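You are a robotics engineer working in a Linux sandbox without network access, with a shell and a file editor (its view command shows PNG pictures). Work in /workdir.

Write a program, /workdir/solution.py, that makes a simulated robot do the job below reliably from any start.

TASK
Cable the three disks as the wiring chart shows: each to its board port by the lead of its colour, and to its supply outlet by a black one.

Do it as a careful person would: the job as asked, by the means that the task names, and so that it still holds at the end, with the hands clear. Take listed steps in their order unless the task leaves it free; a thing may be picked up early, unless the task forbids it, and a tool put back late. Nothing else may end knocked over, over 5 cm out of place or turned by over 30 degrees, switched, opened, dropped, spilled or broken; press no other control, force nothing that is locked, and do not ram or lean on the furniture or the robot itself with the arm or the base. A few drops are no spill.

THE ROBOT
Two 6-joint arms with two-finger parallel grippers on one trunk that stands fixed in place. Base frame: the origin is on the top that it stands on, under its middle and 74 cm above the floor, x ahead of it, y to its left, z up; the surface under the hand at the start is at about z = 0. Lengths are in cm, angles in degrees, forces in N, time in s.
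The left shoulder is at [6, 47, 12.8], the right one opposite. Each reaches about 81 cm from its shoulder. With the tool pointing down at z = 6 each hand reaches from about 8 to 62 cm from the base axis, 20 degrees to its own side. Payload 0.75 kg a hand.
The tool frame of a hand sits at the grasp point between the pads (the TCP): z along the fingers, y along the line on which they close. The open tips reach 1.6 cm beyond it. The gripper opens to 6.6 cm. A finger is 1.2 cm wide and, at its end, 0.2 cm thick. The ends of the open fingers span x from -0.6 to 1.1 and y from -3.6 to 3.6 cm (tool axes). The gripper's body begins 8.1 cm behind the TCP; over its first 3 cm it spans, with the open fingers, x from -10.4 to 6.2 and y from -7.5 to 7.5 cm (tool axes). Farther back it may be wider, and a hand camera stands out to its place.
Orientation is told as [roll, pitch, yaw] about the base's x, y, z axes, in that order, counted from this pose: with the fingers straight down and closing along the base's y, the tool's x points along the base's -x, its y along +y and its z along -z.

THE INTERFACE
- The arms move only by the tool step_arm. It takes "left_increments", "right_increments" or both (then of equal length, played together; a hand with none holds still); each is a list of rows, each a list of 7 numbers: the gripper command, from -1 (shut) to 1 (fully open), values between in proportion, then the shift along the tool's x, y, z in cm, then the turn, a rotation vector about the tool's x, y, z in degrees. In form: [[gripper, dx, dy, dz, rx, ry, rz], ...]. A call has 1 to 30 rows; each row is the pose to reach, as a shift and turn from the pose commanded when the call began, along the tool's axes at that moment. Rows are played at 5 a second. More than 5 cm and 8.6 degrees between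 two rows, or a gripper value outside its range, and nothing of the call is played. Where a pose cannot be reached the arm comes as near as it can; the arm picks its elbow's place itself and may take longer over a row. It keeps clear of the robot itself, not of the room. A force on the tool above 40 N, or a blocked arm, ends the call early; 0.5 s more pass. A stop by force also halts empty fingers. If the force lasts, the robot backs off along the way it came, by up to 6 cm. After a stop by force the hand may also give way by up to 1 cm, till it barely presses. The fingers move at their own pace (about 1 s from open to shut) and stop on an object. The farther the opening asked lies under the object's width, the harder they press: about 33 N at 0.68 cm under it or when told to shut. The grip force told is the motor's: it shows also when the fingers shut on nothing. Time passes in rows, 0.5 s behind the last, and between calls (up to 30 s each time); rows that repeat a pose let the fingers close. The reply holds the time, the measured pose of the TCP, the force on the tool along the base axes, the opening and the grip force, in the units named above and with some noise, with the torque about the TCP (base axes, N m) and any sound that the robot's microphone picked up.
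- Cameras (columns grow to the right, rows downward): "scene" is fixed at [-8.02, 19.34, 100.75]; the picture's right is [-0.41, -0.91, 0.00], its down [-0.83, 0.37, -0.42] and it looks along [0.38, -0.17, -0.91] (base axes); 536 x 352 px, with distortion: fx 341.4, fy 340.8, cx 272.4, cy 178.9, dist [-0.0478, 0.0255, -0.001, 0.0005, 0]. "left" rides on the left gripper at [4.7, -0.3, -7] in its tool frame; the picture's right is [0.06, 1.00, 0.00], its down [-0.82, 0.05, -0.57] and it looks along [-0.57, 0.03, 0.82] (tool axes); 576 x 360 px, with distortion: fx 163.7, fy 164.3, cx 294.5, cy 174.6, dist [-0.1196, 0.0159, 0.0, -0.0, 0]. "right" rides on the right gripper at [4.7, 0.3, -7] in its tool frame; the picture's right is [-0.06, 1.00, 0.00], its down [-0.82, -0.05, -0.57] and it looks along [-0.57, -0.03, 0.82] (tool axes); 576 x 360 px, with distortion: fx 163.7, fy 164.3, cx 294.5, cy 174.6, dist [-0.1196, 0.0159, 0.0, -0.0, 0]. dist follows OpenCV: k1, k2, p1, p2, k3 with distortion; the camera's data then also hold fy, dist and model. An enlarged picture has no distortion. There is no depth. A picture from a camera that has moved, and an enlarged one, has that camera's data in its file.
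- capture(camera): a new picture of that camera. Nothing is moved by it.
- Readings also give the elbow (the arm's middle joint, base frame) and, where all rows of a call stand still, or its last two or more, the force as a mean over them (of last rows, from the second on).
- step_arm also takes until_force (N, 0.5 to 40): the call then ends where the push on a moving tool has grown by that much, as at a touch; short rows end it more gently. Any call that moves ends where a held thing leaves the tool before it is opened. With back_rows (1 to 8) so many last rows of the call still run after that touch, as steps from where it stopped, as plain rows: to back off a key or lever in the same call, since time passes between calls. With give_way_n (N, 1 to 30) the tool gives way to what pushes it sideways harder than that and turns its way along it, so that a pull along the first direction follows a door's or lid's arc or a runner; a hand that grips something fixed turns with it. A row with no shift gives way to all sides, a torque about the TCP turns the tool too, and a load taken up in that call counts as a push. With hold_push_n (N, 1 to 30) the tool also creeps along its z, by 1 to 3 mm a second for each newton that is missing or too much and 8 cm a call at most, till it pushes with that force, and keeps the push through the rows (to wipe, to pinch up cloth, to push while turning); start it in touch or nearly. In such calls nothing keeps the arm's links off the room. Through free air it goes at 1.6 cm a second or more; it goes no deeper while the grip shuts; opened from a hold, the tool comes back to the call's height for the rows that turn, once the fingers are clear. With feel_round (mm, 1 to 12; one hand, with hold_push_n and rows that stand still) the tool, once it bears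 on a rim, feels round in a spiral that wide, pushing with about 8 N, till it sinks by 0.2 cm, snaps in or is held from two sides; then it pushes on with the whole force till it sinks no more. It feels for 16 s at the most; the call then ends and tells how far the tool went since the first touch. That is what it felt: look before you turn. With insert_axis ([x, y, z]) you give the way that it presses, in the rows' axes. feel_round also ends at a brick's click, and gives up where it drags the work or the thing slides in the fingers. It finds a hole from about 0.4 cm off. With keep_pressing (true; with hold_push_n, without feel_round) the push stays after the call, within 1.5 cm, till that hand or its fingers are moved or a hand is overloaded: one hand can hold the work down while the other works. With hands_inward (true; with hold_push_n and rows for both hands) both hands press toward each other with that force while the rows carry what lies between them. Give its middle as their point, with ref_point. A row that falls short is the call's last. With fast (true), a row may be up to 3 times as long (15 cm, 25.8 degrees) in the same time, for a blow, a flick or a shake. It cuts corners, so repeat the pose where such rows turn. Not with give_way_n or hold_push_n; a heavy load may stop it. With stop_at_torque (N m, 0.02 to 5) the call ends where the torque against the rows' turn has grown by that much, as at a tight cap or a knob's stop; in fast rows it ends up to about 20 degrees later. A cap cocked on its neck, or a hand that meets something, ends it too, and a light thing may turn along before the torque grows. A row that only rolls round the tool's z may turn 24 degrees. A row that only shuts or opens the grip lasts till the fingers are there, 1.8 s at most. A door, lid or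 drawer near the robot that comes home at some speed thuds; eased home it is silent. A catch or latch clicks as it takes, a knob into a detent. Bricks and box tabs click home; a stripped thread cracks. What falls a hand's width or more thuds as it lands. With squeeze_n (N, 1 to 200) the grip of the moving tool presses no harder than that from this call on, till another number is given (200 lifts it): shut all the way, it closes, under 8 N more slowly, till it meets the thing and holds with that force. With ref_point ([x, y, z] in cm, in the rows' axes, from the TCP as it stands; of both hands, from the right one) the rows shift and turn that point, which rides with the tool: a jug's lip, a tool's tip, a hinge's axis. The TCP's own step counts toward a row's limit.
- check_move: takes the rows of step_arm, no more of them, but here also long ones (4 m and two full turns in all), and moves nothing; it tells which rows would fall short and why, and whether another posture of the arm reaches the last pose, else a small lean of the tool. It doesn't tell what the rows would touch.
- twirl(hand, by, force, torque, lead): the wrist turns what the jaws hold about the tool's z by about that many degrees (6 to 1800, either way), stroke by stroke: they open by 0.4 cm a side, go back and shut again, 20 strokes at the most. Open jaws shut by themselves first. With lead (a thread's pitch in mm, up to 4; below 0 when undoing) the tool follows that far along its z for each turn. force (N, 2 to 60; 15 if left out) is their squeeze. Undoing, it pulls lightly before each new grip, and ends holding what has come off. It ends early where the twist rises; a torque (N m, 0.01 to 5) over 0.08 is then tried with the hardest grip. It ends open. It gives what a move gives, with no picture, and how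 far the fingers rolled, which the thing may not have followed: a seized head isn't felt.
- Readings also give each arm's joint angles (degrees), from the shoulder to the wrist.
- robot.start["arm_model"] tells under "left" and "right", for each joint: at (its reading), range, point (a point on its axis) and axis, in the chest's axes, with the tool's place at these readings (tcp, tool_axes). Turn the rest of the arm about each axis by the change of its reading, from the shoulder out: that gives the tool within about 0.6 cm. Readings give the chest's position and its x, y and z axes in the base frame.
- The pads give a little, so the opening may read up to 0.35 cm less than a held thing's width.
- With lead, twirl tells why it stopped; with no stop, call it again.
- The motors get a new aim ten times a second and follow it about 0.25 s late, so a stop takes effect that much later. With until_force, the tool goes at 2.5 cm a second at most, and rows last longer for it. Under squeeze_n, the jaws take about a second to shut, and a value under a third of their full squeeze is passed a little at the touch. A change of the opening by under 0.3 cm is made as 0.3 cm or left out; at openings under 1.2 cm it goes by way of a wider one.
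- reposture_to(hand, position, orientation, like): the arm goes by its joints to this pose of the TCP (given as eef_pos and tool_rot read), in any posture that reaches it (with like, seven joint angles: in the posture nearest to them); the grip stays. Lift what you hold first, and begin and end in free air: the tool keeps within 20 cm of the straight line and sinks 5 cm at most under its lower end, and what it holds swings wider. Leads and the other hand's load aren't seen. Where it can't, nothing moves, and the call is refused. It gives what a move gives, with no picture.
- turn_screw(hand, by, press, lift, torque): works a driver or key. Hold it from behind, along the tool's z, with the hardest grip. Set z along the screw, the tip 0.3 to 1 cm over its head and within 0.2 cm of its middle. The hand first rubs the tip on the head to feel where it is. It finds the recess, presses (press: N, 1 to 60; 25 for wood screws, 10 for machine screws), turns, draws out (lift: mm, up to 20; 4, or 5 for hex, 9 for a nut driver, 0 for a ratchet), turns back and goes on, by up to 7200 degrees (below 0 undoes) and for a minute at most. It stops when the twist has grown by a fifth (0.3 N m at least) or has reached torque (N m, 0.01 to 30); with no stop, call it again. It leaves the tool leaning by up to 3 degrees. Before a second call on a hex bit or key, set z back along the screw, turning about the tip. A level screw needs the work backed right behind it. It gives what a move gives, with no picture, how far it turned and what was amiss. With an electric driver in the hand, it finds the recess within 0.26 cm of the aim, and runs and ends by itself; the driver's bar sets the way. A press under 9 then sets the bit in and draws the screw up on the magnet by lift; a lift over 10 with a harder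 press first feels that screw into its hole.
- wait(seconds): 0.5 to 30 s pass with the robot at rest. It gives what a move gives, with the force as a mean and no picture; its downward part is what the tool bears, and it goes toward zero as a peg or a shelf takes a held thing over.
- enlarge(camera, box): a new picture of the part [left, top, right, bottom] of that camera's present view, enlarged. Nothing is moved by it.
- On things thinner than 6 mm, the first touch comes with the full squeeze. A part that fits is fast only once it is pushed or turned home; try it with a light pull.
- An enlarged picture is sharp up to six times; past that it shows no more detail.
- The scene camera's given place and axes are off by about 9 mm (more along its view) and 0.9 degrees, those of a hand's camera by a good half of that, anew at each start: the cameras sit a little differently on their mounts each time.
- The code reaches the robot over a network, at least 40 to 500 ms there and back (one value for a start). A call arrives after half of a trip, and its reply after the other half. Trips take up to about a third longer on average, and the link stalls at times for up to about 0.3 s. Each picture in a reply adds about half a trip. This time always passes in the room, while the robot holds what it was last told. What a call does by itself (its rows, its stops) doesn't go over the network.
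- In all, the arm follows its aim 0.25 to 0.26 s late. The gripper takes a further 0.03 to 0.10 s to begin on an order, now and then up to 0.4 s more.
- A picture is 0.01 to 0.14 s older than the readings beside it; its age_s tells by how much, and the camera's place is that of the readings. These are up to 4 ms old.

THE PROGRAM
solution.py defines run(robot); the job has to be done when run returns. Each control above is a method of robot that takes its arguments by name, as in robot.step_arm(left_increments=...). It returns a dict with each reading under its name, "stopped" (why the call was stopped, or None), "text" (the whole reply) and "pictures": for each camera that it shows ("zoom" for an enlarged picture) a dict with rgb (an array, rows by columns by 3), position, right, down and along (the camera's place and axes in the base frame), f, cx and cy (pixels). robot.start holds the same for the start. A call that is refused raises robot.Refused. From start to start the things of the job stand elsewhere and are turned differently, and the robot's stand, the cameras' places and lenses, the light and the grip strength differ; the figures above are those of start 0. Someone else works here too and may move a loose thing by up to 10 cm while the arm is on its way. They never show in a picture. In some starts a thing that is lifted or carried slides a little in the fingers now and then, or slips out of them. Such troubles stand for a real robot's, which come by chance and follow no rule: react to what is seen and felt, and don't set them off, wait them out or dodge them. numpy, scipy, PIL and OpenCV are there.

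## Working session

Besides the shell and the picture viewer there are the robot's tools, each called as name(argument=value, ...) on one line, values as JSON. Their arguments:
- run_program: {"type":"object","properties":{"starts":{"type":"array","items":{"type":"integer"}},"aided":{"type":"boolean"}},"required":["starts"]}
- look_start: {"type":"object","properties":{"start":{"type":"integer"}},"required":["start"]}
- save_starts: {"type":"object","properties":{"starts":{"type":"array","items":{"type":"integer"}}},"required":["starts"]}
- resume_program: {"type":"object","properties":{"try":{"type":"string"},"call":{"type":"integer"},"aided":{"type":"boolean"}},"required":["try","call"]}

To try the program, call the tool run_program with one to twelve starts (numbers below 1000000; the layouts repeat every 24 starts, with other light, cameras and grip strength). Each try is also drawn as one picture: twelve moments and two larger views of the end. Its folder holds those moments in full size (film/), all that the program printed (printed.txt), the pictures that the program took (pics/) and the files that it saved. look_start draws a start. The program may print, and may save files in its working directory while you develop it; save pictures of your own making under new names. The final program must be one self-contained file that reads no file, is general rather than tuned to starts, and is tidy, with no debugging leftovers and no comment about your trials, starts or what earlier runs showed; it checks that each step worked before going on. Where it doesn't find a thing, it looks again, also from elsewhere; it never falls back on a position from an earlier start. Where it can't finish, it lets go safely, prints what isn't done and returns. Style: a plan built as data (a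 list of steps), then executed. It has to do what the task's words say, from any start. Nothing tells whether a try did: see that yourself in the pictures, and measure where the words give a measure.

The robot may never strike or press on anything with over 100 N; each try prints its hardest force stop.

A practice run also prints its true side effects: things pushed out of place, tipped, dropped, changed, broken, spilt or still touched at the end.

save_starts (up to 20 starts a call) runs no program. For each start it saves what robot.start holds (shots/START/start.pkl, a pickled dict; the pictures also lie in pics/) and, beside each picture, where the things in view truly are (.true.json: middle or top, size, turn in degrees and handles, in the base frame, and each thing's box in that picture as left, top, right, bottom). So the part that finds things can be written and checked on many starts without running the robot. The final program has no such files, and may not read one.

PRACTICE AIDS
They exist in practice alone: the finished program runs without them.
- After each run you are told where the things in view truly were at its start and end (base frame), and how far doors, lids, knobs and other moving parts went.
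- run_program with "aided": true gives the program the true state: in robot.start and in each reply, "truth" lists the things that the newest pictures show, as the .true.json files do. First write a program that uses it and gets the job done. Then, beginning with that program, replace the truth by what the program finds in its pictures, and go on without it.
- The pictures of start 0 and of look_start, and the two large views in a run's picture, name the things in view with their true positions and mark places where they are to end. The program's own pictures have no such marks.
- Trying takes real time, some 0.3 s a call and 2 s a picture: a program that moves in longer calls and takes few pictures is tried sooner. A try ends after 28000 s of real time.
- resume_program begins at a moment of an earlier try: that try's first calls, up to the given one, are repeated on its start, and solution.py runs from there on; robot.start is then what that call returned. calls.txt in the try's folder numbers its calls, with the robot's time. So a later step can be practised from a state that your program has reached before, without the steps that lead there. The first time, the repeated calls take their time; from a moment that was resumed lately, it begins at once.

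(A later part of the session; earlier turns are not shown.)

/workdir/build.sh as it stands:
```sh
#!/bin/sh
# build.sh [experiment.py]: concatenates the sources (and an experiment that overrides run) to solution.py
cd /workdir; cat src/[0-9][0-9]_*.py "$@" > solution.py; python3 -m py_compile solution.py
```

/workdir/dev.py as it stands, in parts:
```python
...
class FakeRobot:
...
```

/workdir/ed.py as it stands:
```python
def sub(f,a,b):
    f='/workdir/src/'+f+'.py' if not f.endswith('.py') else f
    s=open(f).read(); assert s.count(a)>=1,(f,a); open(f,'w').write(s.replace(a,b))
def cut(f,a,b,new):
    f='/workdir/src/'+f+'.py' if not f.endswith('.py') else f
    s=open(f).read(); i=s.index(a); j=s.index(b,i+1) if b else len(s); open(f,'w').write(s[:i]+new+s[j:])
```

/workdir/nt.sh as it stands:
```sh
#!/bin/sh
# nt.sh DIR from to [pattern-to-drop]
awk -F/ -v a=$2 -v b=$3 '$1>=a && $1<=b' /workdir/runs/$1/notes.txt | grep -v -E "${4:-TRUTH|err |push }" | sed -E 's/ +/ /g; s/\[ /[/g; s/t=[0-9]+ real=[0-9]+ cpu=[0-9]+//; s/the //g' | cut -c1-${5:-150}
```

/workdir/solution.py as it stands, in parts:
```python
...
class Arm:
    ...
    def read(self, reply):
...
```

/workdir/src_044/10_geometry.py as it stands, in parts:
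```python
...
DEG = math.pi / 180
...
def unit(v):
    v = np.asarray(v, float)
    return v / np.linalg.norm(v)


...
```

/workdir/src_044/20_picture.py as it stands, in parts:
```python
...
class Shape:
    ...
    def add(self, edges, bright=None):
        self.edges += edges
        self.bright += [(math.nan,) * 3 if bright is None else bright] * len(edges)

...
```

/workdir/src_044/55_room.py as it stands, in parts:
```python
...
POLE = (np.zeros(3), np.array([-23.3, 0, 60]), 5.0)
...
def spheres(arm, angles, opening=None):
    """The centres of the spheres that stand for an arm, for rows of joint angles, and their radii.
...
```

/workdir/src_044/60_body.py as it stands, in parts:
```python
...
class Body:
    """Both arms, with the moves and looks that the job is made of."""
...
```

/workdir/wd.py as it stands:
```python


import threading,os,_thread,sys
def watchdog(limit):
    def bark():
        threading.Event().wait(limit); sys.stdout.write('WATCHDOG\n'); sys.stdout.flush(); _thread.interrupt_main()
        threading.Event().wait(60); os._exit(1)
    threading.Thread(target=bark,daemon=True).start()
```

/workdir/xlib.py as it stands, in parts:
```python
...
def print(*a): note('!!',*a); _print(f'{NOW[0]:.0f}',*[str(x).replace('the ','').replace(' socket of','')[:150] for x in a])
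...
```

```bash
cd /workdir && ./nt.sh 044_start365 460 600 "TRUTH|err |close in|stage" 260 | tail -50; grep -h "meet" runs/04[04]_start*/notes.txt runs/037_start*/notes.txt | cut -c1-260
```

```text
477/197/50 hold 1.48 0.97 [0.28 0.02 0.06 -0.56 11.72 0.05] [0.19 -0. -2.25]
477/198/51 socket 0.72 [0.03 -0.08 -0.27 0.01 0.48 0.05]
477/198/51 spot (0, 0)
488/203/51 ASTRAY [('l', array([94., 44., 75., -65., 82., 118.]), array([-0., -0., -0., 0., -0., -0.])), ('r', array([12., -22., 105., 0., 88., 12.]), array([0., -0., -0., -0., 0., 0.]))]
488/203/51 !! press: left hand out of reach, approached as far as arm can: row 1 (row 1: arm would meet robot's body; short by 0.6 cm and 1.0 degrees)
488/203/51 push 4 [-0. -0.04 -0.67 0.11 0.16 0.04] [-0.8 -0.1 5.8]
489/204/51 pull 8 [-0. -0.03 -0.66 0.15 0.16 -0.07] [1. -3.1 -4.7]
491/205/51 pull 16 [-0.04 -0.18 -1.24 0.33 -0.93 0.41] [0.7 2.4 -7.1]
492/207/52 hold 1.48 0.99 [0.03 -0.01 -0.01 0.12 -0.99 0.31] [0.12 0. -2.24]
492/208/53 socket 0.61 [0.04 -0.1 -0.24 -0.08 0.44 0.05]
492/208/53 spot (-0.1, 0)
505/214/53 push 4 [-0.19 -0.11 -0.61 0.44 -0.19 0.03] [0.8 2.9 6.4]
507/215/53 push 13 [-0.18 -0.1 -0.62 0.35 -0.19 0.05] [-0.8 -5.6 15. ]
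508/216/53 pull 8 [-0.23 0.24 -0.77 -0.6 -0.53 -0.27] [1.1 0.2 -5.4]
510/218/54 hold 1.48 0.98 [-0.01 -0. 0. 0.14 -0.11 0.17] [0.13 -0. -2.24]
510/219/55 socket 0.62 [0.03 -0.08 -0.25 -0.05 0.45 0.05]
510/219/55 spot (0, 0.9)
521/224/55 push 4 [-0.08 0.95 -0.63 0.08 -0.05 -0.05] [-0.8 13.1 7.2]
523/225/55 slide [-0.05 0.54 -0.59 -0.87 0.14 -0.51] [-0.1 22.3 8.7]
525/226/55 slide [-0.01 0.25 -0.61 -0.91 0.14 -0.47] [-0.9 20.7 8.3]
527/227/55 slide [0.01 -0.03 -0.51 -1. 0.14 -0.43] [-0.5 24.2 7.9]
528/228/55 ASTRAY [('l', array([93., 45., 73., -62., 83., 115.]), array([0., -0., 0., -0., -0., 0.])), ('r', array([12., -22., 105., -0., 88., 12.]), array([0., 0., -0., 0., -0., -0.]))]
528/228/55 !! press: left hand out of reach, approached as far as arm can: row 1 (row 1: arm would meet robot's body; short by 1.5 cm and 2.0 degrees)
528/228/55 push 13 [0.01 -0.03 -0.51 -1. 0.14 -0.43] [-0.6 23.8 8. ]
529/229/55 pull 8 [0.01 0. -0.7 -1.2 0.86 -1.03] [0.5 13.1 -4.5]
531/230/55 pull 16 [-0.21 -0.38 -1.27 -0.58 -0.19 -0.77] [0.1 3. -7.5]
532/232/56 hold 1.48 0.98 [0.06 -0.02 -0.01 0.14 0.95 0.22] [0.11 0.01 -2.23]
532/233/57 socket 0.63 [0.04 -0.07 -0.24 -0.09 0.46 0.08]
532/233/57 spot (0.1, 0)
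545/239/57 ASTRAY [('l', array([94., 44., 75., -64., 83., 117.]), array([-0., 0., -1., 0., -1., -0.])), ('r', array([12., -22., 105., -0., 88., 12.]), array([0., 0., -0., 0., -0., -0.]))]
545/239/57 !! press: left hand out of reach, approached as far as arm can: row 1 (row 1: arm would meet robot's body; short by 0.6 cm and 1.0 degrees)
545/239/57 push 4 [0.07 0. -0.75 -0.04 -0.08 0.01] [1.4 18.7 2.9]
546/240/57 pull 8 [0.07 0. -0.75 -0.04 -0.08 0.01] [-0.1 -5.6 -5.1]
547/242/58 hold 1.48 0.92 [-0.03 -0.03 0.01 0.86 -0.61 0.03] [0.12 0.01 -2.25]
547/243/59 socket 0.65 [0.04 -0.12 -0.26 -0.01 0.5 0.05]
547/243/59 spot (-0.35, 0.6)
561/249/59 push 4 [-0.32 0.5 -0.62 0.16 -0.19 0.2 ] [-2.2 2.8 9.7]
564/250/59 slide [-0.3 0.46 -0.63 -0.5 -0.31 -0.68] [1.2 21.5 8.4]
565/251/59 ASTRAY [('l', array([94., 45., 73., -63., 83., 116.]), array([-0., -1., 1., -1., -0., 0.])), ('r', array([12., -22., 105., -0., 88., 12.]), array([-0., 0., -0., 0., -0., -0.]))]
565/251/59 !! blue lead from data socket of disk 3 to board port 3: left hand out of reach, approached as far as arm can: row 4 (row 4: arm would meet robot's body; short by 0.4 cm and 0.0 degrees)
567/254/60 hold 1.48 0.96 [-0.03 0.02 0.01 -0.37 1.05 0.74] [0.19 -0. -2.26]
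572/256/60 RESYNC right False [12. -20. 85. -0. 105. 12.] [-1. -1. 0. 0. 0. -1.]
575/259/60 PLUG_IN left board port 3 60 
575/259/60 !! blue lead from data socket of disk 3 to board port 3: left arm can't reach board port 3
578/262/61 hold 1.48 0.95 [-0.01 0. 0. -0.05 0.03 0.38] [0.2 -0. -2.26]
584/266/61 HAND_OVER right board port 3 61 
584/267/62 hold 1.48 0.98 [-0. -0. -0. 0.04 -0.08 0.17] [0.2 -0.01 -2.26]
584/267/62 RESYNC left False [93. 44. 74. -63. 83. 116.] [0. 0. -0. 0. -0. -0.]
600/271/63 hold 1.48 0.85 [-1.45 0.01 -2.81 -2.41 -77.35 0.65] [0.9 -0.01 -1.5 ]
600/271/63 handing [22.44 -25.82 23.69] [0.39 -0.87 -0.31] [81.81 41.36 59.91 58.54 -18.29 123.7 ]
156/66/26 meeting [17.29 -6.   17.  ] -90.0 [ 71.89   1.66  85.26 110.4   19.51  71.76]
344/147/39 meeting [17.29 -6.   17.  ] -90.0 [ 72.04   1.51  85.35 110.02  18.99  71.96]
562/239/58 meeting [ 13.29 -12.    11.  ] -90.0 [ 78.12   3.6   64.62  13.04  53.21 -14.03]
828/353/82 meeting [ 13.29 -12.    11.  ] -90.0 [ 78.45   3.27  65.54  12.17  52.17 -13.27]
1037/446/101 meeting [13.29 -8.   17.  ] 90.0 [ 70.7  -26.   107.68  73.79  20.11 107.95]
1253/536/116 meeting [13.29 -6.   17.  ] -90.0 [  78.19    1.57   72.25 -153.88  -27.44  -24.96]
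1274/543/118 meeting [13.29 -1.   20.  ] -94.49 [  78.52   -5.98   72.17 -159.53  -34.33  -18.52]
169/67/26 meeting [10.16 -6.   17.  ] -90.0 [ 83.6    4.51  68.07  12.85  28.35 167.43]
191/74/28 meeting [10.16 -6.   20.  ] -91.76 [ 85.8    7.95  55.66   6.51  36.87 173.96]
375/153/43 meeting [10.16 -6.   17.  ] -90.0 [ 83.64   4.48  68.27  12.77  28.17 167.49]
623/250/61 meeting [14.16  8.   17.  ] -90.0 [ 62.54 -25.56  82.09  25.51  68.17 -24.85]
871/355/85 meeting [14.16  8.   17.  ] -90.0 [ 61.41 -25.82  81.52  26.27  70.19 -24.9 ]
1112/452/103 meeting [10.16 12.   11.  ] 110.0 [ 76.28  15.09  78.83 111.99  36.62  69.56]
1158/463/106 meeting [10.16 12.   14.  ] 95.96 [ 73.43  16.    70.64 101.59  37.26  82.54]
1364/547/120 meeting [10.16 -6.   17.  ] -90.0 [ 83.64   4.31  68.76  12.99  27.45 166.96]
173/66/26 meeting [11.17 -6.   17.  ] -110.0 [ 72.48   3.54  82.94 101.49  37.82  82.9 ]
380/149/40 meeting [11.17 -6.   17.  ] -110.0 [ 72.56   3.5   83.61 103.01  37.84  81.27]
634/249/59 meeting [11.17 -6.   17.  ] -90.0 [79.92 -2.68 59.67  9.98 63.82 -9.91]
877/345/78 meeting [ 3.22 18.   11.  ] 130.0 [80.5  35.98 45.5  96.43 48.79 92.35]
1288/518/103 meeting [ 3.22 18.   11.  ] 130.0 [80.48 35.17 47.04 96.69 48.44 91.66]
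1324/527/105 meeting [ 3.22 13.   14.  ] 112.73 [78.04 27.37 52.49 94.86 50.6  95.05]
1527/606/118 meeting [11.17 -6.   17.  ] -110.0 [ 72.46   6.59  64.55  55.22  47.03 127.04]
157/72/28 meeting [15.25 -6.   11.  ] -90.0 [ 75.04   0.95  97.9  140.59  23.92  39.55]
178/79/30 meeting [15.25 -1.   14.  ] -107.01 [ 66.44  -5.73  96.54 106.25  39.98  76.91]
342/159/43 meeting [15.25 -6.   11.  ] -90.0 [ 75.33   0.96  97.87 141.96  23.43  38.28]
363/166/45 meeting [15.25 -1.    9.  ] -124.11 [ 61.53   0.99  98.27 106.63  60.95  73.75]
573/268/64 meeting [11.26  0.   17.  ] -90.0 [ 77.19 -13.96  72.56  13.28  60.75 -12.7 ]
812/384/88 meeting [11.26  0.   17.  ] -90.0 [ 76.99 -14.64  72.47  12.82  63.27 -12.37]
1012/480/107 meeting [11.26  0.   17.  ] -90.0 [ 79.29  -5.44  64.2   11.05  60.75 -11.02]
1065/501/112 meeting [11.26 12.   17.  ] 90.0 [ 83.3   19.69  46.97  11.09  33.95 169.31]
1136/515/116 !! the black lead from the power socket of disk 1 to supply outlet 1: left hand out of reach, approached as far as the arm can: row 20 (row 20: the arm would meet the other arm; short by 0.3 cm and 8.0 degrees)
1140/520/117 !! withdraw: left hand out of reach, approached as far as the arm can: row 1 (row 1: the arm would meet the other arm; short by 1.2 cm and 1.0 degrees)
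1184/529/117 meeting [11.26 12.   11.  ] 110.0 [ 75.09  15.34  77.48 108.04  36.28  73.24]
1238/550/122 meeting [15.25  0.   17.  ] 70.0 [ 84.83 -10.15  98.4   64.23 -17.52 114.04]
1288/562/126 meeting [15.25  5.   15.  ] -148.94 [ 76.52 -13.74  80.13  59.74  25.77 126.51]
1322/571/129 meeting [15.25  5.   13.  ] 41.08 [ 48.42   3.9   65.47 100.54  91.81 111.04]
1381/585/134 !! the black lead from the power socket of disk 1 to supply outlet 1: right hand out of reach, approached as far as the arm can: row 23 (row 23: the arm would meet the robot's body; short by 0.3 cm and 1.0 degrees)
1540/643/144 meeting [  7.26 -12.    17.  ] -110.0 [ 79.97  17.46  51.24  50.17  40.28 134.92]
1564/650/146 meeting [  7.26 -12.    15.  ] -58.59 [ 74.81  14.77  62.66  47.87  27.47 134.22]
1742/731/159 meeting [11.26 -6.   17.  ] -90.0 [ 81.42   0.59  74.32  21.12  24.23 159.58]
158/70/27 meeting [ -1.91 -18.    11.  ] -110.0 [ 92.24  24.99  64.01 118.19  19.51  63.16]
346/153/41 meeting [ -1.91 -18.    11.  ] -110.0 [ 92.15  25.29  63.41 117.37  19.81  64.09]
551/246/59 meeting [ -1.91 -18.    11.  ] -110.0 [ 89.62  21.11  39.41  20.03  62.48 -19.81]
874/390/88 meeting [ -1.91 -18.    11.  ] -110.0 [ 89.9   21.07  39.23  19.25  62.05 -19.39]
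1133/506/112 meeting [ 6.06 -6.   17.  ] -90.0 [89.76 -3.14 59.94  0.56 63.68 -0.87]
1185/529/118 meeting [-1.91 18.   11.  ] 130.0 [86.51 34.52 48.17 98.73 42.67 88.64]
1383/612/132 meeting [  2.08 -12.    17.  ] -90.0 [ 95.23  18.39  49.31 170.18 -31.71   9.43]
145/68/26 meeting [ 8.58 -6.   17.  ] -90.0 [ 85.64   4.42  68.25  10.26  27.68 170.22]
309/146/39 meeting [12.54 -6.   17.  ] -110.0 [ 70.61   4.65  81.55 100.66  39.57  84.31]
507/242/58 meeting [ 12.54 -12.    11.  ] -90.0 [ 79.58   3.09  66.14  11.5   51.29 -12.48]
754/370/82 meeting [12.54 -8.   17.  ] 70.0 [ 88.94 -25.68 113.06  64.96 -20.85 112.9 ]
936/453/97 meeting [12.54 -8.   17.  ] 90.0 [  72.29  -23.94   98.56 -140.33  -29.1   -38.71]
1141/545/112 meeting [12.54 -6.   17.  ] -90.0 [ 79.31   1.3   73.33  25.34  25.54 155.36]
1159/552/114 meeting [12.54 -1.   20.  ] -93.29 [ 79.11  -5.2   72.06  20.31  32.78 161.18]
158/66/26 meeting [15.58  0.   17.  ] -90.0 [ 71.7  -10.28  98.66 114.32  19.8   67.42]
363/150/41 meeting [15.58  0.   17.  ] -90.0 [ 71.66 -10.28  98.66 114.64  19.95  67.37]
769/320/72 meeting [15.58  8.   17.  ] -70.0 [ 84.52 -26.42  81.6  -13.04  66.75  12.21]
1015/430/96 meeting [11.58  0.   17.  ] -90.0 [ 76.86 -13.94  71.55  12.2   64.1  -13.45]
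1243/532/116 meeting [11.58 -8.   17.  ] 90.0 [ 74.13 -26.87 114.03 114.99  18.47  65.96]
1408/605/129 meeting [15.58  0.   17.  ] -90.0 [ 71.25 -10.01  98.5  114.23  21.02  67.57]
146/69/27 meeting [  7.79 -12.    17.  ] -110.0 [79.17 13.72 69.33 97.66 30.73 86.8 ]
319/152/43 meeting [  7.79 -12.    17.  ] -110.0 [79.21 13.57 69.71 98.5  30.6  86.03]
527/252/62 meeting [ 7.79 -6.   17.  ] -90.0 [86.08 -3.8  60.49  4.42 63.85 -3.85]
722/348/81 meeting [-0.13 18.   11.  ] 130.0 [ 83.85  34.91  41.87  81.06  46.67 105.59]
929/436/97 meeting [-0.13 18.   11.  ] 130.0 [84.14 33.91 49.07 97.05 45.16 90.53]
1136/532/116 meeting [ 7.79  6.   17.  ] 90.0 [86.55 -3.55 60.51  3.17 63.29 -3.11]
145/66/25 meeting [11.38 -6.   17.  ] -110.0 [ 71.84   3.53  83.07 101.93  38.94  82.54]
244/105/35 meeting [11.38 -6.   17.  ] -90.0 [79.64 -3.33 60.14  9.6  63.54 -9.55]
455/206/57 meeting [11.38 -6.   17.  ] -90.0 [ 82.38   3.33  70.32  14.21  26.01 165.43]
578/249/67 meeting [11.38 -6.   17.  ] -90.0 [79.76 -2.82 59.23  9.26 64.46 -9.05]
810/354/90 meeting [11.38  0.   17.  ] -90.0 [ 77.12 -14.6   71.75  11.65  64.59 -11.2 ]
1064/465/114 meeting [11.38  0.   17.  ] -90.0 [ 76.83 -13.98  71.41  12.51  64.62 -12.48]
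1374/613/142 meeting [11.38  0.   17.  ] -90.0 [ 76.89 -14.18  71.64  12.45  64.04 -12.68]
1638/736/168 meeting [11.38 -6.   17.  ] -90.0 [ 79.07  -3.33  59.96  10.81  64.51 -10.6 ]
1658/743/170 meeting [11.38 -1.   20.  ] -96.17 [ 74.02  -4.05  50.24  14.55  75.56 -12.27]
147/66/26 meeting [18.9 -6.  17. ] -90.0 [ 69.71   2.55  84.58 110.34  21.24  71.86]
336/150/40 meeting [18.9 -6.  17. ] -90.0 [ 69.69   2.53  84.71 110.5   21.34  71.76]
583/271/63 meeting [14.9 -6.  17. ] -90.0 [ 72.78  -1.09  57.77  16.81  65.68 -16.31]
805/376/86 meeting [14.9 -6.  17. ] -90.0 [ 73.47  -2.28  59.86  15.31  63.12 -14.45]
1013/473/104 meeting [14.9  6.  11. ] 90.0 [ 75.14   0.49  97.15 134.48  22.25  45.47]
1198/554/117 meeting [10.91 -6.   17.  ] -90.0 [ 82.49   4.21  68.85  15.08  27.77 165.27]
1221/562/119 meeting [10.91 -1.   20.  ] -98.06 [ 83.58  -3.56  69.86  10.53  34.15 170.13]
168/67/26 meeting [ 9.41 -6.   17.  ] -90.0 [ 84.81   4.43  67.96  10.28  28.77 170.05]
386/156/42 meeting [ 9.41 -6.   17.  ] -90.0 [ 84.7    4.19  68.74  11.31  27.7  168.96]
631/254/61 meeting [ 9.41  8.   17.  ] -70.0 [106.12 -25.38  81.19 -32.86  72.1   30.72]
997/399/90 meeting [ 9.41  8.   17.  ] -70.0 [105.85 -25.64  81.29 -32.14  71.98  30.42]
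1324/520/115 meeting [ 9.41  8.   17.  ] -70.0 [105.62 -25.82  81.46 -31.56  71.92  30.04]
1385/541/120 meeting [ 1.41 18.   11.  ] 130.0 [ 82.81  34.86  46.82 -82.99 -46.04 -88.93]
1474/565/126 !! the black lead from the power socket of disk 1 to supply outlet 1: right hand out of reach, approached as far as the arm can: row 12 (row 12: the arm would meet the robot's body; short by 1.9 cm and 5.0 degrees)
1482/572/128 !! the black lead from the power socket of disk 1 to supply outlet 1: right hand out of reach, approached as far as the arm can: row 2 (row 2: the arm would meet the robot's body; short by 0.6 cm and 2.0 degrees)
1502/581/130 !! the black lead from the power socket of disk 1 to supply outlet 1: right hand out of reach, approached as far as the arm can: row 16 (row 16: the arm would meet the other arm; short by 0.1 cm and 3.0 degrees)
1511/588/132 !! withdraw: left hand out of reach, approached as far as the arm can: row 2 (row 2: the arm would meet the other arm; short by 1.2 cm and 0.0 degrees)
2241/804/172 meeting [ 9.41 -6.   17.  ] -90.0 [ 84.74   3.9   69.39  11.22  27.07 168.96]
164/66/26 meeting [15.75  0.   17.  ] -90.0 [ 71.06  -9.99  98.86 115.5   21.2   66.3 ]
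357/148/41 meeting [15.75  0.   17.  ] -90.0 [ 71.13  -9.96  98.65 115.17  21.    66.71]
596/246/60 meeting [11.75  0.   17.  ] -90.0 [ 76.08 -14.38  72.15  13.56  63.44 -12.69]
821/339/78 meeting [11.75 -8.   17.  ] 70.0 [ 91.41 -26.23 111.26  82.04 -21.65  95.17]
1054/438/96 meeting [11.75 -8.   17.  ] 90.0 [ 74.5  -26.91 113.07 108.72  16.4   72.34]
1293/538/114 meeting [15.75  6.   17.  ] 90.0 [ 72.11  -0.06  56.51  16.09  66.04 -15.26]
144/66/26 meeting [17.3 -6.  17. ] -90.0 [ 71.67   1.57  85.75 111.88  20.33  70.29]
318/146/39 meeting [17.3 -6.  17. ] -90.0 [ 72.11   1.43  85.75 112.25  19.11  69.95]
532/242/58 meeting [ 13.3 -12.   11. ] -90.0 [ 78.17   3.72  65.26  13.44  51.61 -14.7 ]
785/361/83 meeting [ 13.3 -12.   11. ] -90.0 [ 78.09   4.22  64.32  13.72  52.09 -14.4 ]
984/458/102 meeting [13.3 -8.  17. ] 90.0 [ 70.9  -25.94 106.94  69.81  20.06 112.2 ]
1179/544/117 meeting [13.3 -6.  17. ] -90.0 [  78.05    1.4    73.04 -151.52  -26.09  -27.55]
1198/551/119 meeting [13.3 -1.  20. ] -95.12 [  78.92   -5.84   72.93 -158.67  -32.44  -19.7 ]
189/72/28 meeting [15.26 -6.   11.  ] -90.0 [ 74.96   1.08  97.71 140.79  24.4   39.43]
211/79/30 meeting [15.26 -1.    9.  ] -110.09 [ 66.43  -4.79 105.16 116.79  43.84  63.19]
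410/158/43 meeting [15.26 -6.   11.  ] -90.0 [ 75.37   1.17  97.78 142.98  23.94  37.14]
433/165/45 meeting [15.26 -6.    9.  ] -124.74 [ 64.74   8.73  88.62 107.14  57.52  74.34]
668/261/63 meeting [11.26  0.   17.  ] -90.0 [ 77.03 -14.36  71.2   12.28  65.46 -11.81]
951/375/86 meeting [11.26  0.   17.  ] -90.0 [ 77.62 -14.02  71.19  11.46  63.98 -11.5 ]
1257/502/112 meeting [15.26  8.   17.  ] -90.0 [  65.27  -24.52  111.65  -75.41  -26.23 -101.9 ]
1476/586/126 meeting [11.26 -6.   17.  ] -90.0 [ 81.29   0.68  74.3   22.22  24.09 158.47]
165/71/27 meeting [  2.1 -12.   17. ] -90.0 [ 95.09  17.86  50.01 170.95 -32.08   8.66]
377/155/42 meeting [ -1.89 -18.    11.  ] -110.0 [ 92.32  24.97  64.28 120.56  19.55  61.01]
488/203/51 !! press: left hand out of reach, approached as far as the arm can: row 1 (row 1: the arm would meet the robot's body; short by 0.6 cm and 1.0 degrees)
528/228/55 !! press: left hand out of reach, approached as far as the arm can: row 1 (row 1: the arm would meet the robot's body; short by 1.5 cm and 2.0 degrees)
545/239/57 !! press: left hand out of reach, approached as far as the arm can: row 1 (row 1: the arm would meet the robot's body; short by 0.6 cm and 1.0 degrees)
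565/251/59 !! the blue lead from the data socket of disk 3 to board port 3: left hand out of reach, approached as far as the arm can: row 4 (row 4: the arm would meet the robot's body; short by 0.4 cm and 0.0 degrees)
939/417/96 meeting [ -1.89 -18.    11.  ] -110.0 [ 89.74  21.29  38.78  19.41  63.   -19.55]
1179/525/119 meeting [ -1.89 -18.    11.  ] -110.0 [ 89.67  20.63  40.45  19.84  61.89 -20.28]
1439/638/142 meeting [ 6.08 -6.   17.  ] -90.0 [89.55 -3.49 60.06  1.   63.61 -0.81]
1672/739/162 meeting [ -1.89 -18.    11.  ] -110.0 [ 92.14  25.11  64.24 120.36  20.2   61.29]
150/68/26 meeting [ 10.93 -12.    17.  ] -90.0 [ 83.17  18.87  47.82  12.69  34.31 168.32]
342/161/41 meeting [10.93 -6.   17.  ] -90.0 [ 82.24   4.38  68.57  16.8   27.72 163.78]
553/258/59 meeting [10.93  8.   17.  ] -70.0 [100.72 -26.22  81.69 -27.68  70.61  26.23]
775/357/79 meeting [ 2.93 18.   11.  ] 130.0 [80.56 35.07 45.79 93.11 48.67 94.8 ]
1052/496/101 meeting [10.93  6.   17.  ] 90.0 [ 82.63   4.55  68.2   14.46  28.7  165.58]
1261/594/120 meeting [10.93  6.   17.  ] 90.0 [80.37 -3.52 60.67  9.17 63.18 -8.32]
147/66/26 meeting [15.58  0.   17.  ] -90.0 [ 71.55 -10.66  99.12 114.23  20.29  67.71]
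342/153/42 meeting [15.58  0.   17.  ] -90.0 [ 71.6  -10.62  99.14 114.44  20.21  67.25]
564/253/60 meeting [11.58  0.   17.  ] -90.0 [ 76.41 -13.83  71.59  13.18  63.56 -13.06]
785/361/83 meeting [11.58  0.   17.  ] -90.0 [ 75.97 -14.18  71.96  13.95  63.9  -13.6 ]
1000/461/102 meeting [11.58  0.   17.  ] 90.0 [ 80.14 -11.55 104.59 155.28  20.34  25.49]
1178/541/115 meeting [15.58  0.   17.  ] -90.0 [ 72.05 -10.55  99.44 118.07  19.67  63.7 ]
171/67/26 meeting [11.48 -6.   17.  ] -110.0 [ 71.99   4.11  82.36 101.43  38.68  83.43]
379/152/41 meeting [11.48 -6.   17.  ] -110.0 [ 72.13   3.83  82.55 101.86  38.17  82.46]
400/159/43 meeting [11.48 -1.   15.  ] -118.65 [ 64.85   3.11  85.35 100.82  60.4   85.56]
652/259/62 meeting [11.48  8.   17.  ] -70.0 [ 98.99 -26.39  82.82 -27.13  68.52  25.47]
906/360/81 meeting [ 3.48 18.   11.  ] 130.0 [80.18 35.88 46.02 97.28 49.08 91.99]
1124/441/95 meeting [ 3.48 18.   11.  ] 130.0 [ 80.18  35.11  48.53 100.2   49.01  88.81]
1373/540/114 meeting [11.48  0.   17.  ] 90.0 [78.03 -7.29 59.3   9.23 77.76 -9.75]
1397/548/116 meeting [11.48 -5.   20.  ] 96.89 [ 74.38  -6.48  46.6   11.83  89.92 -10.17]
143/66/26 meeting [16.57 -6.   17.  ] -90.0 [ 73.1    1.08  86.15 112.88  18.15  68.78]
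164/73/28 meeting [16.57 -1.   15.  ] -112.34 [ 72.96  -1.23  89.38 104.95  32.81  78.16]
186/80/30 meeting [16.57 -1.   18.  ] -105.38 [63.8   1.33 79.1  95.12 55.37 94.88]
357/159/43 meeting [16.57 -6.   17.  ] -90.0 [ 73.08   1.12  86.05 112.77  18.24  68.79]
572/256/61 meeting [12.58 -6.   17.  ] -90.0 [ 77.38  -2.53  59.64  12.24  63.44 -12.28]
822/371/84 meeting [12.58 -6.   17.  ] -90.0 [ 76.89  -2.13  58.64  13.46  63.97 -12.84]
1200/547/121 meeting [16.57  6.   11.  ] 90.0 [ 73.2    0.98  93.43 115.75  18.51  64.65]
1433/640/138 meeting [16.57  6.   17.  ] 90.0 [  73.08    3.42   70.2  -144.22  -29.83  -34.54]
149/67/26 meeting [  3.47 -12.    17.  ] -90.0 [ 93.02  18.71  47.92 175.96 -33.69   3.76]
334/149/39 meeting [  3.47 -12.    17.  ] -90.0 [ 93.36  18.25  48.97 174.06 -32.91   5.53]
566/250/57 meeting [11.46 -6.   17.  ] -90.0 [ 79.31  -2.78  59.66  10.52  63.94 -10.37]
775/351/76 meeting [11.46 -8.   17.  ] 70.0 [ 91.79 -26.14 113.95  66.53 -23.38 110.97]
962/435/94 !! the black lead from the power socket of disk 1 to supply outlet 1: right hand out of reach, approached as far as the arm can: row 6 (row 6: the arm would meet the robot's body; short by 0.4 cm and 0.0 degrees)
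1125/496/103 meeting [11.46 18.   11.  ] 50.0 [ 96.68  34.18  51.4   75.15 -47.02  96.34]
1336/599/122 meeting [14.22  6.   11.  ] 90.0 [ 76.68   3.76  64.16  15.25  51.31 -15.66]
1357/607/124 meeting [14.22  6.    9.  ] 78.46 [ 84.96   1.86  66.48 -11.43  50.14  12.3 ]
185/75/29 meeting [11.41 -6.   17.  ] -90.0 [ 78.47  -3.61  60.62  12.68  62.77 -11.4 ]
206/82/31 meeting [11.41 -6.   15.  ] -82.04 [ 88.34  -2.52  61.28 -12.08  60.91  12.46]
445/185/53 meeting [11.41 -6.   17.  ] -90.0 [ 82.03   3.98  68.76  14.95  28.44 164.97]
579/229/63 meeting [11.41 -6.   17.  ] -90.0 [79.35 -3.55 60.52 10.4  63.22 -9.82]
844/337/87 meeting [11.41  0.   17.  ] -90.0 [ 76.43 -14.26  71.85  13.57  63.8  -13.16]
1119/448/112 meeting [11.41  0.   17.  ] -90.0 [ 76.73 -13.92  71.23  12.92  64.19 -12.4 ]
1414/567/137 meeting [11.41  0.   17.  ] -90.0 [ 76.28 -13.9   71.58  14.04  63.91 -13.77]
1659/666/156 meeting [11.41 -6.   17.  ] -90.0 [ 80.48  -3.49  76.81  24.34  23.79 -23.63]
154/67/26 meeting [14.6 -6.  11. ] -90.0 [ 76.05   0.82  98.   142.79  23.33  37.1 ]
342/148/39 meeting [14.6 -6.  11. ] -90.0 [ 76.24   0.78  98.38 144.84  23.57  35.2 ]
569/245/57 meeting [10.6  0.  17. ] -90.0 [ 78.85 -15.08  73.15  10.85  62.46 -10.34]
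826/358/80 meeting [10.6  0.  17. ] -90.0 [ 78.91 -14.17  71.64  10.69  63.74 -10.27]
1215/518/111 meeting [14.6  6.  17. ] 70.0 [ 86.14   0.23  79.47 123.99 -19.07  54.45]
1422/606/126 meeting [14.6  0.  17. ] -90.0 [ 73.35 -10.66  99.45 119.52  19.    62.11]
144/67/26 meeting [ 9.36 -6.   17.  ] -90.0 [ 84.7    4.06  69.    11.53  27.25 168.84]
392/170/46 meeting [ 9.36 -6.   17.  ] -90.0 [ 84.66   3.98  69.2   11.72  27.21 168.52]
415/178/48 meeting [ 9.36 -6.   20.  ] -110.73 [ 80.09   7.9   57.01  37.94  42.59 145.48]
625/282/68 meeting [ 9.36  8.   17.  ] -70.0 [105.86 -25.61  81.31 -31.98  72.3   30.2 ]
869/399/92 meeting [ 9.36  8.   17.  ] -70.0 [105.89 -25.58  81.11 -31.85  72.59  30.23]
1161/522/117 meeting [ 9.36  8.   17.  ] -70.0 [  96.74  -26.05  113.09 -105.59   26.96  -77.01]
1354/618/134 meeting [15.11  0.   17.  ] -90.0 [ 72.61 -10.5   99.   117.02  19.14  64.55]
174/67/26 meeting [ 9.84 -6.   17.  ] -90.0 [ 83.38   4.08  69.29  16.32  27.43 164.29]
383/151/41 meeting [ 9.84 -6.   17.  ] -90.0 [ 83.98   4.4   68.39  12.52  28.05 167.54]
643/251/59 meeting [ 9.84  8.   17.  ] -70.0 [104.8  -25.75  82.   -31.96  71.29  30.24]
936/366/82 meeting [ 9.84  8.   17.  ] -70.0 [105.12 -25.83  81.93 -32.1   71.88  30.13]
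1184/465/101 meeting [ 9.84 -8.   17.  ] 70.0 [ 95.37 -24.6  100.92 126.26 -31.01  51.16]
1398/550/115 meeting [ 9.84 -6.   17.  ] -90.0 [ 83.53   3.97  69.61  15.68  26.84 164.56]
160/67/26 meeting [15.81 -6.   11.  ] -90.0 [ 74.03   1.51  97.45 138.58  25.08  41.4 ]
336/143/40 meeting [15.81 -6.   11.  ] -90.0 [ 74.13   1.51  97.58 139.61  25.13  40.48]
357/150/42 meeting [15.81 -1.    9.  ] -123.82 [ 59.56   1.07  98.16 106.29  63.54  74.2 ]
574/245/61 meeting [15.81 -6.   17.  ] -90.0 [ 71.44  -0.9   58.03  17.73  65.07 -17.05]
782/339/79 meeting [15.81  6.   11.  ] 90.0 [ 74.25   1.64  98.2  142.38  26.41  37.44]
981/428/95 meeting [15.81  6.   11.  ] 90.0 [ 74.2    1.52  97.57 139.52  25.02  40.47]
1210/527/115 meeting [15.81  6.   17.  ] 90.0 [ 71.28  -0.56  57.13  18.01  65.57 -17.36]
151/67/26 meeting [10.99 -6.   17.  ] -90.0 [ 82.2    4.22  68.71  16.35  28.35 164.31]
171/74/28 meeting [10.99 -1.   20.  ] -97.48 [ 83.67  -2.68  68.67  10.97  34.77 170.01]
346/150/41 meeting [10.99 -6.   17.  ] -90.0 [ 82.28   4.31  68.48  15.88  28.42 164.6 ]
552/243/60 meeting [10.99  8.   17.  ] -70.0 [100.92 -26.44  82.16 -28.34  70.06  26.83]
775/342/80 meeting [ 2.99 18.   11.  ] 130.0 [80.51 34.81 46.94 94.39 48.63 93.99]
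977/429/97 meeting [10.99  6.   17.  ] 90.0 [ 82.4    4.14  69.45  16.24  27.03 163.89]
1181/525/117 meeting [10.99  6.   17.  ] 90.0 [79.94 -3.13 59.81 10.02 63.96 -9.15]
157/69/27 meeting [15.45 -6.   11.  ] -90.0 [ 74.62   1.24  97.4  139.32  24.31  40.87]
177/76/29 meeting [15.45 -1.    9.  ] -124.6 [ 61.39   1.25  98.76 106.94  62.01  72.99]
359/156/43 meeting [15.45 -6.   11.  ] -90.0 [ 74.75   1.21  97.41 139.8   24.01  40.12]
380/163/45 meeting [15.45 -1.    9.  ] -127.72 [ 61.76   0.94  99.05 107.03  61.43  72.63]
598/257/63 meeting [11.46  0.   17.  ] -90.0 [ 76.2  -13.72  71.08  14.25  64.13 -13.86]
840/367/87 meeting [11.46  0.   17.  ] -90.0 [ 77.07 -14.7   72.83  12.25  63.02 -11.77]
1040/456/105 meeting [15.45 18.   11.  ] 70.0 [ 86.74  25.75  63.02  62.9  -20.25 117.02]
1236/537/118 meeting [11.46 -6.   17.  ] -90.0 [  81.19    1.12   73.16 -159.16  -24.89  -20.07]
181/69/26 meeting [  2.52 -12.    17.  ] -90.0 [  94.49   18.67   47.78   -7.3    34.18 -173.18]
402/152/41 meeting [  2.52 -12.    17.  ] -90.0 [  94.61   18.32   48.96   -8.32   32.58 -172.16]
654/253/61 meeting [10.52  8.   17.  ] -70.0 [102.28 -25.71  81.23 -29.27  71.5   27.72]
918/365/84 meeting [10.52 -6.   17.  ] -90.0 [80.89 -5.84 65.24  9.6  58.62 -9.2 ]
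1146/460/104 meeting [ 2.52 18.   11.  ] 130.0 [ 81.2   35.39  48.72 101.98  48.91  86.31]
1351/535/117 meeting [  2.52 -12.    17.  ] -90.0 [  94.7    13.7    55.79   -8.8    29.52 -171.59]
154/67/26 meeting [11.49 -6.   17.  ] -110.0 [ 72.09   4.01  82.62 101.85  38.27  82.91]
328/144/41 meeting [11.49 -6.   17.  ] -110.0 [ 72.21   3.85  82.5  100.99  37.77  83.34]
352/152/43 meeting [11.49 -1.   20.  ] -101.9 [69.55 -2.52 81.58 91.89 39.58 95.41]
573/245/62 meeting [11.49  8.   17.  ] -70.0 [ 99.08 -26.5   82.5  -26.69  69.05  25.08]
879/371/86 meeting [ 7.49 12.   17.  ] 110.0 [ 79.5   14.83  62.9   75.43  32.   109.03]
1076/454/101 meeting [ 3.49 18.   11.  ] 130.0 [ 79.87  35.71  48.1  100.67  50.34  87.4 ]
1290/550/120 meeting [11.49  6.   17.  ] 90.0 [79.87 -3.08 60.3   9.   63.73 -9.19]
1312/558/122 meeting [11.49  6.   15.  ] 80.45 [ 90.75  -3.79  63.24 -16.01  62.88  15.55]
142/66/26 meeting [15.61  0.   17.  ] -90.0 [ 71.7  -10.1   98.63 115.84  19.97  66.04]
323/146/39 meeting [15.61  0.   17.  ] -90.0 [ 71.41 -10.11  98.96 116.16  20.75  66.19]
512/231/57 meeting [11.66  0.   17.  ] -90.0 [ 75.98 -14.28  71.98  14.03  63.51 -13.14]
746/341/81 meeting [11.66  0.   17.  ] -90.0 [ 76.37 -13.91  71.83  13.3   63.57 -13.13]
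947/433/99 meeting [11.66 18.   17.  ] 90.0 [ 83.03  26.32  44.89  24.05  17.54 157.26]
1158/515/113 meeting [11.66 -6.   17.  ] -90.0 [ 80.76   0.74  74.14  21.84  24.99 158.23]
1177/522/115 meeting [11.66 -6.   20.  ] -94.83 [ 82.17   4.12  60.84  13.75  34.06 166.94]
155/69/27 meeting [  7.88 -12.    17.  ] -110.0 [79.14 13.87 69.14 97.74 30.62 86.78]
344/157/45 meeting [  7.88 -12.    17.  ] -110.0 [78.96 14.07 68.77 97.12 31.2  87.55]
562/254/65 meeting [ 7.88 -6.   17.  ] -90.0 [86.42 -4.05 61.45  3.38 62.42 -3.74]
889/388/92 meeting [-0.04 18.   11.  ] 130.0 [83.65 34.03 47.09 92.54 46.02 94.4 ]
1101/481/108 meeting [-0.04 18.   11.  ] 130.0 [ 83.09  36.71  45.24 -81.17 -49.45 -90.91]
1473/678/141 meeting [ 7.88  6.   17.  ] 90.0 [86.36 -4.3  61.64  3.24 63.38 -3.38]
178/69/26 meeting [ 8.97 -6.   17.  ] -90.0 [  85.33    4.22   68.44 -169.82  -27.95   -9.71]
374/149/39 meeting [16.96 -6.   17.  ] -90.0 [ 72.35   1.33  86.07 113.2   19.48  68.54]
620/250/59 meeting [ 12.96 -12.    11.  ] -90.0 [ 78.76   3.64  65.29  12.55  51.89 -13.59]
882/360/83 meeting [ 12.96 -12.    11.  ] -90.0 [ 78.78   3.43  65.39  12.43  51.84 -13.28]
1090/450/102 meeting [12.96  6.   17.  ] 90.0 [ 78.61   1.27  73.66  28.03  25.42 152.32]
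1307/535/118 meeting [16.96 -6.   17.  ] -90.0 [ 72.62   1.21  85.98 112.85  18.62  69.09]
171/67/26 meeting [14.6 -6.  11. ] -90.0 [ 76.09   0.95  97.85 142.45  23.44  37.64]
377/147/40 meeting [14.6 -6.  11. ] -90.0 [ 76.36   0.78  98.37 144.58  23.31  35.69]
622/240/59 meeting [10.6  0.  17. ] -90.0 [ 79.2  -14.34  72.26   9.97  63.2  -10.  ]
902/351/82 meeting [10.6  0.  17. ] -90.0 [ 79.33 -14.36  72.39   9.77  62.71  -9.34]
1127/443/101 meeting [10.6  0.  17. ] 90.0 [ 81.01 -10.92  87.97  25.86  20.78 154.03]
1336/524/115 meeting [14.6  0.  17. ] -90.0 [ 73.52 -10.67  99.52 119.24  18.79  62.27]
144/67/26 meeting [ 7.84 -6.   17.  ] -90.0 [ 87.15   4.35  67.91   5.57  28.2  174.46]
163/74/28 meeting [ 7.84 -1.   20.  ] -106.49 [ 78.89  -1.06  66.58  39.07  43.05 144.18]
330/157/45 meeting [ 7.84 -6.   17.  ] -90.0 [ 87.18   4.27  68.27   5.52  27.56 174.59]
528/249/63 meeting [ 7.84 -6.   17.  ] -90.0 [86.64 -4.72 62.92  3.13 60.82 -2.96]
734/345/82 meeting [-0.16 18.   11.  ] 130.0 [ 83.48  35.93  41.86  86.15  47.76 100.78]
998/479/104 meeting [-0.16 18.   11.  ] 130.0 [  83.01   31.61   60.41  -59.52  -52.08 -111.85]
1191/565/119 meeting [  3.84 -18.    17.  ] -90.0 [ 92.74  26.01  44.55 169.79 -17.72   9.88]
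150/67/26 meeting [ 9.81 -6.   17.  ] -90.0 [ 83.22   4.33  68.99  17.39  27.53 163.42]
328/149/42 meeting [ 9.81 -6.   17.  ] -90.0 [ 84.12   4.46  68.39  11.97  27.72 168.13]
590/268/66 meeting [ 9.81  8.   17.  ] -70.0 [103.45 -25.52  81.52 -30.18  69.79  28.37]
852/382/89 meeting [ 9.81  8.   17.  ] -70.0 [104.42 -25.53  81.45 -31.    71.48  29.3 ]
1064/476/107 meeting [ 9.81 -8.   17.  ] 70.0 [ 95.69 -22.91  95.34 136.76 -38.13  41.92]
1251/557/121 meeting [ 9.81 -6.   17.  ] -90.0 [ 83.72   4.09  69.35  14.58  26.96 165.92]
158/66/26 meeting [15.71  0.   17.  ] -90.0 [ 71.33 -10.12  98.7  115.03  20.37  66.71]
333/143/39 meeting [15.71  0.   17.  ] -90.0 [ 71.28 -10.04  98.64 115.07  20.56  66.66]
546/235/59 meeting [11.71  0.   17.  ] -90.0 [ 76.32 -14.14  72.12  13.43  63.06 -13.  ]
760/328/77 meeting [ 7.71 18.   17.  ] 110.0 [ 80.93  28.77  45.83  81.28  28.59 105.13]
958/410/93 meeting [11.71 -8.   17.  ] 90.0 [ 73.53 -26.68 113.99 112.91  19.23  67.86]
1182/507/111 meeting [15.71  6.   17.  ] 90.0 [ 71.9   -0.8   57.32  16.4   65.67 -16.4 ]
1297/550/122 meeting [11.71  6.   17.  ] 90.0 [79.15 -2.33 58.67  9.95 64.12 -9.4 ]
1366/569/128 meeting [15.71  6.   17.  ] 90.0 [ 71.18  -1.16  58.37  18.79  63.7  -18.25]
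1462/608/142 meeting [15.71  6.   11.  ] 90.0 [ 71.18  -7.02  76.89  21.05  52.42 -22.74]
1952/769/181 meeting [15.71 12.   17.  ] 110.0 [67.58 15.58 67.37 99.51 42.46 87.33]
2082/796/187 meeting [15.71  0.   17.  ] 130.0 [57.37  7.53 72.36 89.71 72.51 99.6 ]
2177/834/197 meeting [15.71  6.   17.  ] 90.0 [ 71.44  -1.43  57.29  17.05  66.09 -16.8 ]
```

```bash
cd /workdir && cat > t76.py <<'E'
import sim
from sim import *
np.set_printoptions(precision=1,suppress=True,linewidth=220)
def polegap(arm,q):
    c,r=spheres(arm,q[None],3.0); foot,top,radius=POLE; u=unit(top-foot); al=np.clip((c[0]-foot)@u,0,None)
    d=np.linalg.norm(c[0]-foot-al[:,None]*u,axis=1)-radius-r; k=d.argmin(); return round(d[k],1),k-len(r),c[0,k]
body=Body(FakeRobot(5))
print(polegap(body.left,np.array([94,44,75,-65,82,118])*DEG))
res=[]
for run in sorted(glob.glob('runs/04[04]_start*')+glob.glob('runs/037_start*')):
    try: D=pickle.load(open(run+'/log.pkl','rb'))
    except Exception: continue
    for e in D['log']:
        g=polegap(body.left if e['side']=='left' else body.right,e['joints'])
        if g[0]<2.5: res.append((g[0],run[5:],e['tag'],e['side'],tuple((e['joints']/DEG).round().astype(int).tolist()),g[1],g[2].round().tolist()))
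seen=set()
for r in sorted(res):
    if r[1:4] not in seen: seen.add(r[1:4]); print(r)
E
OMP_NUM_THREADS=1 python3 t76.py | head -20
```

```text
(np.float64(-0.2), np.int64(-6), array([ 2.4, -4.3, 15.7]))
(np.float64(-0.6), '040_start261', 'plug_in', 'right', (97, 17, 81, -30, 5, -134), np.int64(-14), [-4.0, 1.0, 25.0])
(np.float64(-0.1), '044_start365', 'plug_in', 'left', (94, 44, 75, -64, 82, 117), np.int64(-6), [2.0, -4.0, 16.0])
(np.float64(0.5), '044_start365', 'hand_over', 'left', (93, 44, 74, -63, 83, 116), np.int64(-6), [3.0, -5.0, 16.0])
(np.float64(1.6), '040_start240', 'pick', 'left', (88, 19, 110, -35, 28, -114), np.int64(-43), [4.0, 1.0, 10.0])
(np.float64(1.6), '044_start363', 'take', 'right', (109, 3, 94, -39, 84, 93), np.int64(-42), [-4.0, -4.0, 28.0])
(np.float64(1.8), '037_start124', 'take', 'right', (105, 11, 84, -39, 83, 89), np.int64(-42), [-3.0, 1.0, 28.0])
(np.float64(1.9), '040_start243', 'take', 'right', (115, 7, 61, 98, -46, 65), np.int64(-18), [-12.0, -0.0, 52.0])
(np.float64(2.2), '037_start140', 'hand_over', 'left', (107, -1, 95, -90, 40, -93), np.int64(-43), [-6.0, 1.0, 37.0])
(np.float64(2.2), '037_start143', 'take', 'left', (106, 20, 57, -42, 104, 84), np.int64(-6), [-6.0, 4.0, 46.0])
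```

```bash
cd /workdir && python3 -c "
from ed import *
sub('55_room','[-23.3, 0, 60]), 5.0)','[-23.3, 0, 60]), 5.8)')" && ./build.sh wd.py xlib.py && export OMP_NUM_THREADS=1 && (python3 sim.py "(5,15)" v & python3 sim.py "(20,21)" v; wait)
```

```text
20 [24.85 -2.25] 33s rows 3191 singular 51
   yel2: pick-l0 take-r1 plug-l0 plug-r1
   blu3: pick-l1 take-r0 plug-r0 plug-l1
   bla3: pick-r1 hand-l1 take-r0 plug-r0 hand-r1 plug-r1
   bla2: pick-r1 take-l0[4s] plug-l0 plug-r1
   bla1: pick-r1 take-l0 plug-l0 plug-r1
   red1: pick-l0 take-r1 plug-l0 plug-r1
21 [26.36 -6.31] 34s rows 3611 singular 68
   yel2: pick-l1 take-r0 plug-r0 plug-l1
   blu3: pick-l1 take-r0 plug-r0 plug-l1
   bla3: pick-r1 hand-l1 take-r0 plug-r0 hand-r1 plug-r1
   bla2: pick-r1 hand-l1 take-r0 plug-r0 hand-r1 plug-r1
   bla1: pick-r0 hand-l0[4s] take-r1 plug-l0 plug-r1
   red1: pick-l0 take-r1 plug-l0[5s] plug-r1
5 [23.03 -6.43] 39s rows 3239 singular 53
   yel2: pick-l1 take-r0 plug-r0 plug-l1
   blu3: pick-l1 take-r0 plug-r0 plug-l1
   bla3: pick-r1 hand-l1 take-r0 plug-r0 hand-r1 plug-r1
   bla2: pick-r1 hand-l1 take-r0 plug-r0 hand-r1 plug-r1
   bla1: pick-r1 take-l0[7s] plug-l0 plug-r1
   red1: pick-l0 take-r1 plug-l0 plug-r1
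15 [24.69 -1.13] 34s rows 3490 singular 38
   yel2: pick-l1 take-r0 plug-r0 plug-l1
   blu3: pick-l1 take-r0 plug-r0 plug-l1
   bla3: pick-r1 hand-l1 take-r0 plug-r0 hand-r1 plug-r1
   bla2: pick-r1 take-l0 plug-l0 plug-r1
   bla1: pick-r1 take-l0[4s] plug-l0 plug-r1
   red1: pick-l1 hand-r1 take-l0 plug-l0 hand-l1 plug-l1
```

```bash
cd /workdir && cp -r src src_045 && python3 -c "import ast;ast.parse(open('solution.py').read())" && tail -5 solution.py
```

```text
def run(robot):
    watchdog(4900)
    try: _run(robot)
    except (Enough,KeyboardInterrupt): print('ENOUGH')
    finally: print('END',clock(),dict(BODY[0].heard)); dump(BODY[0])
```

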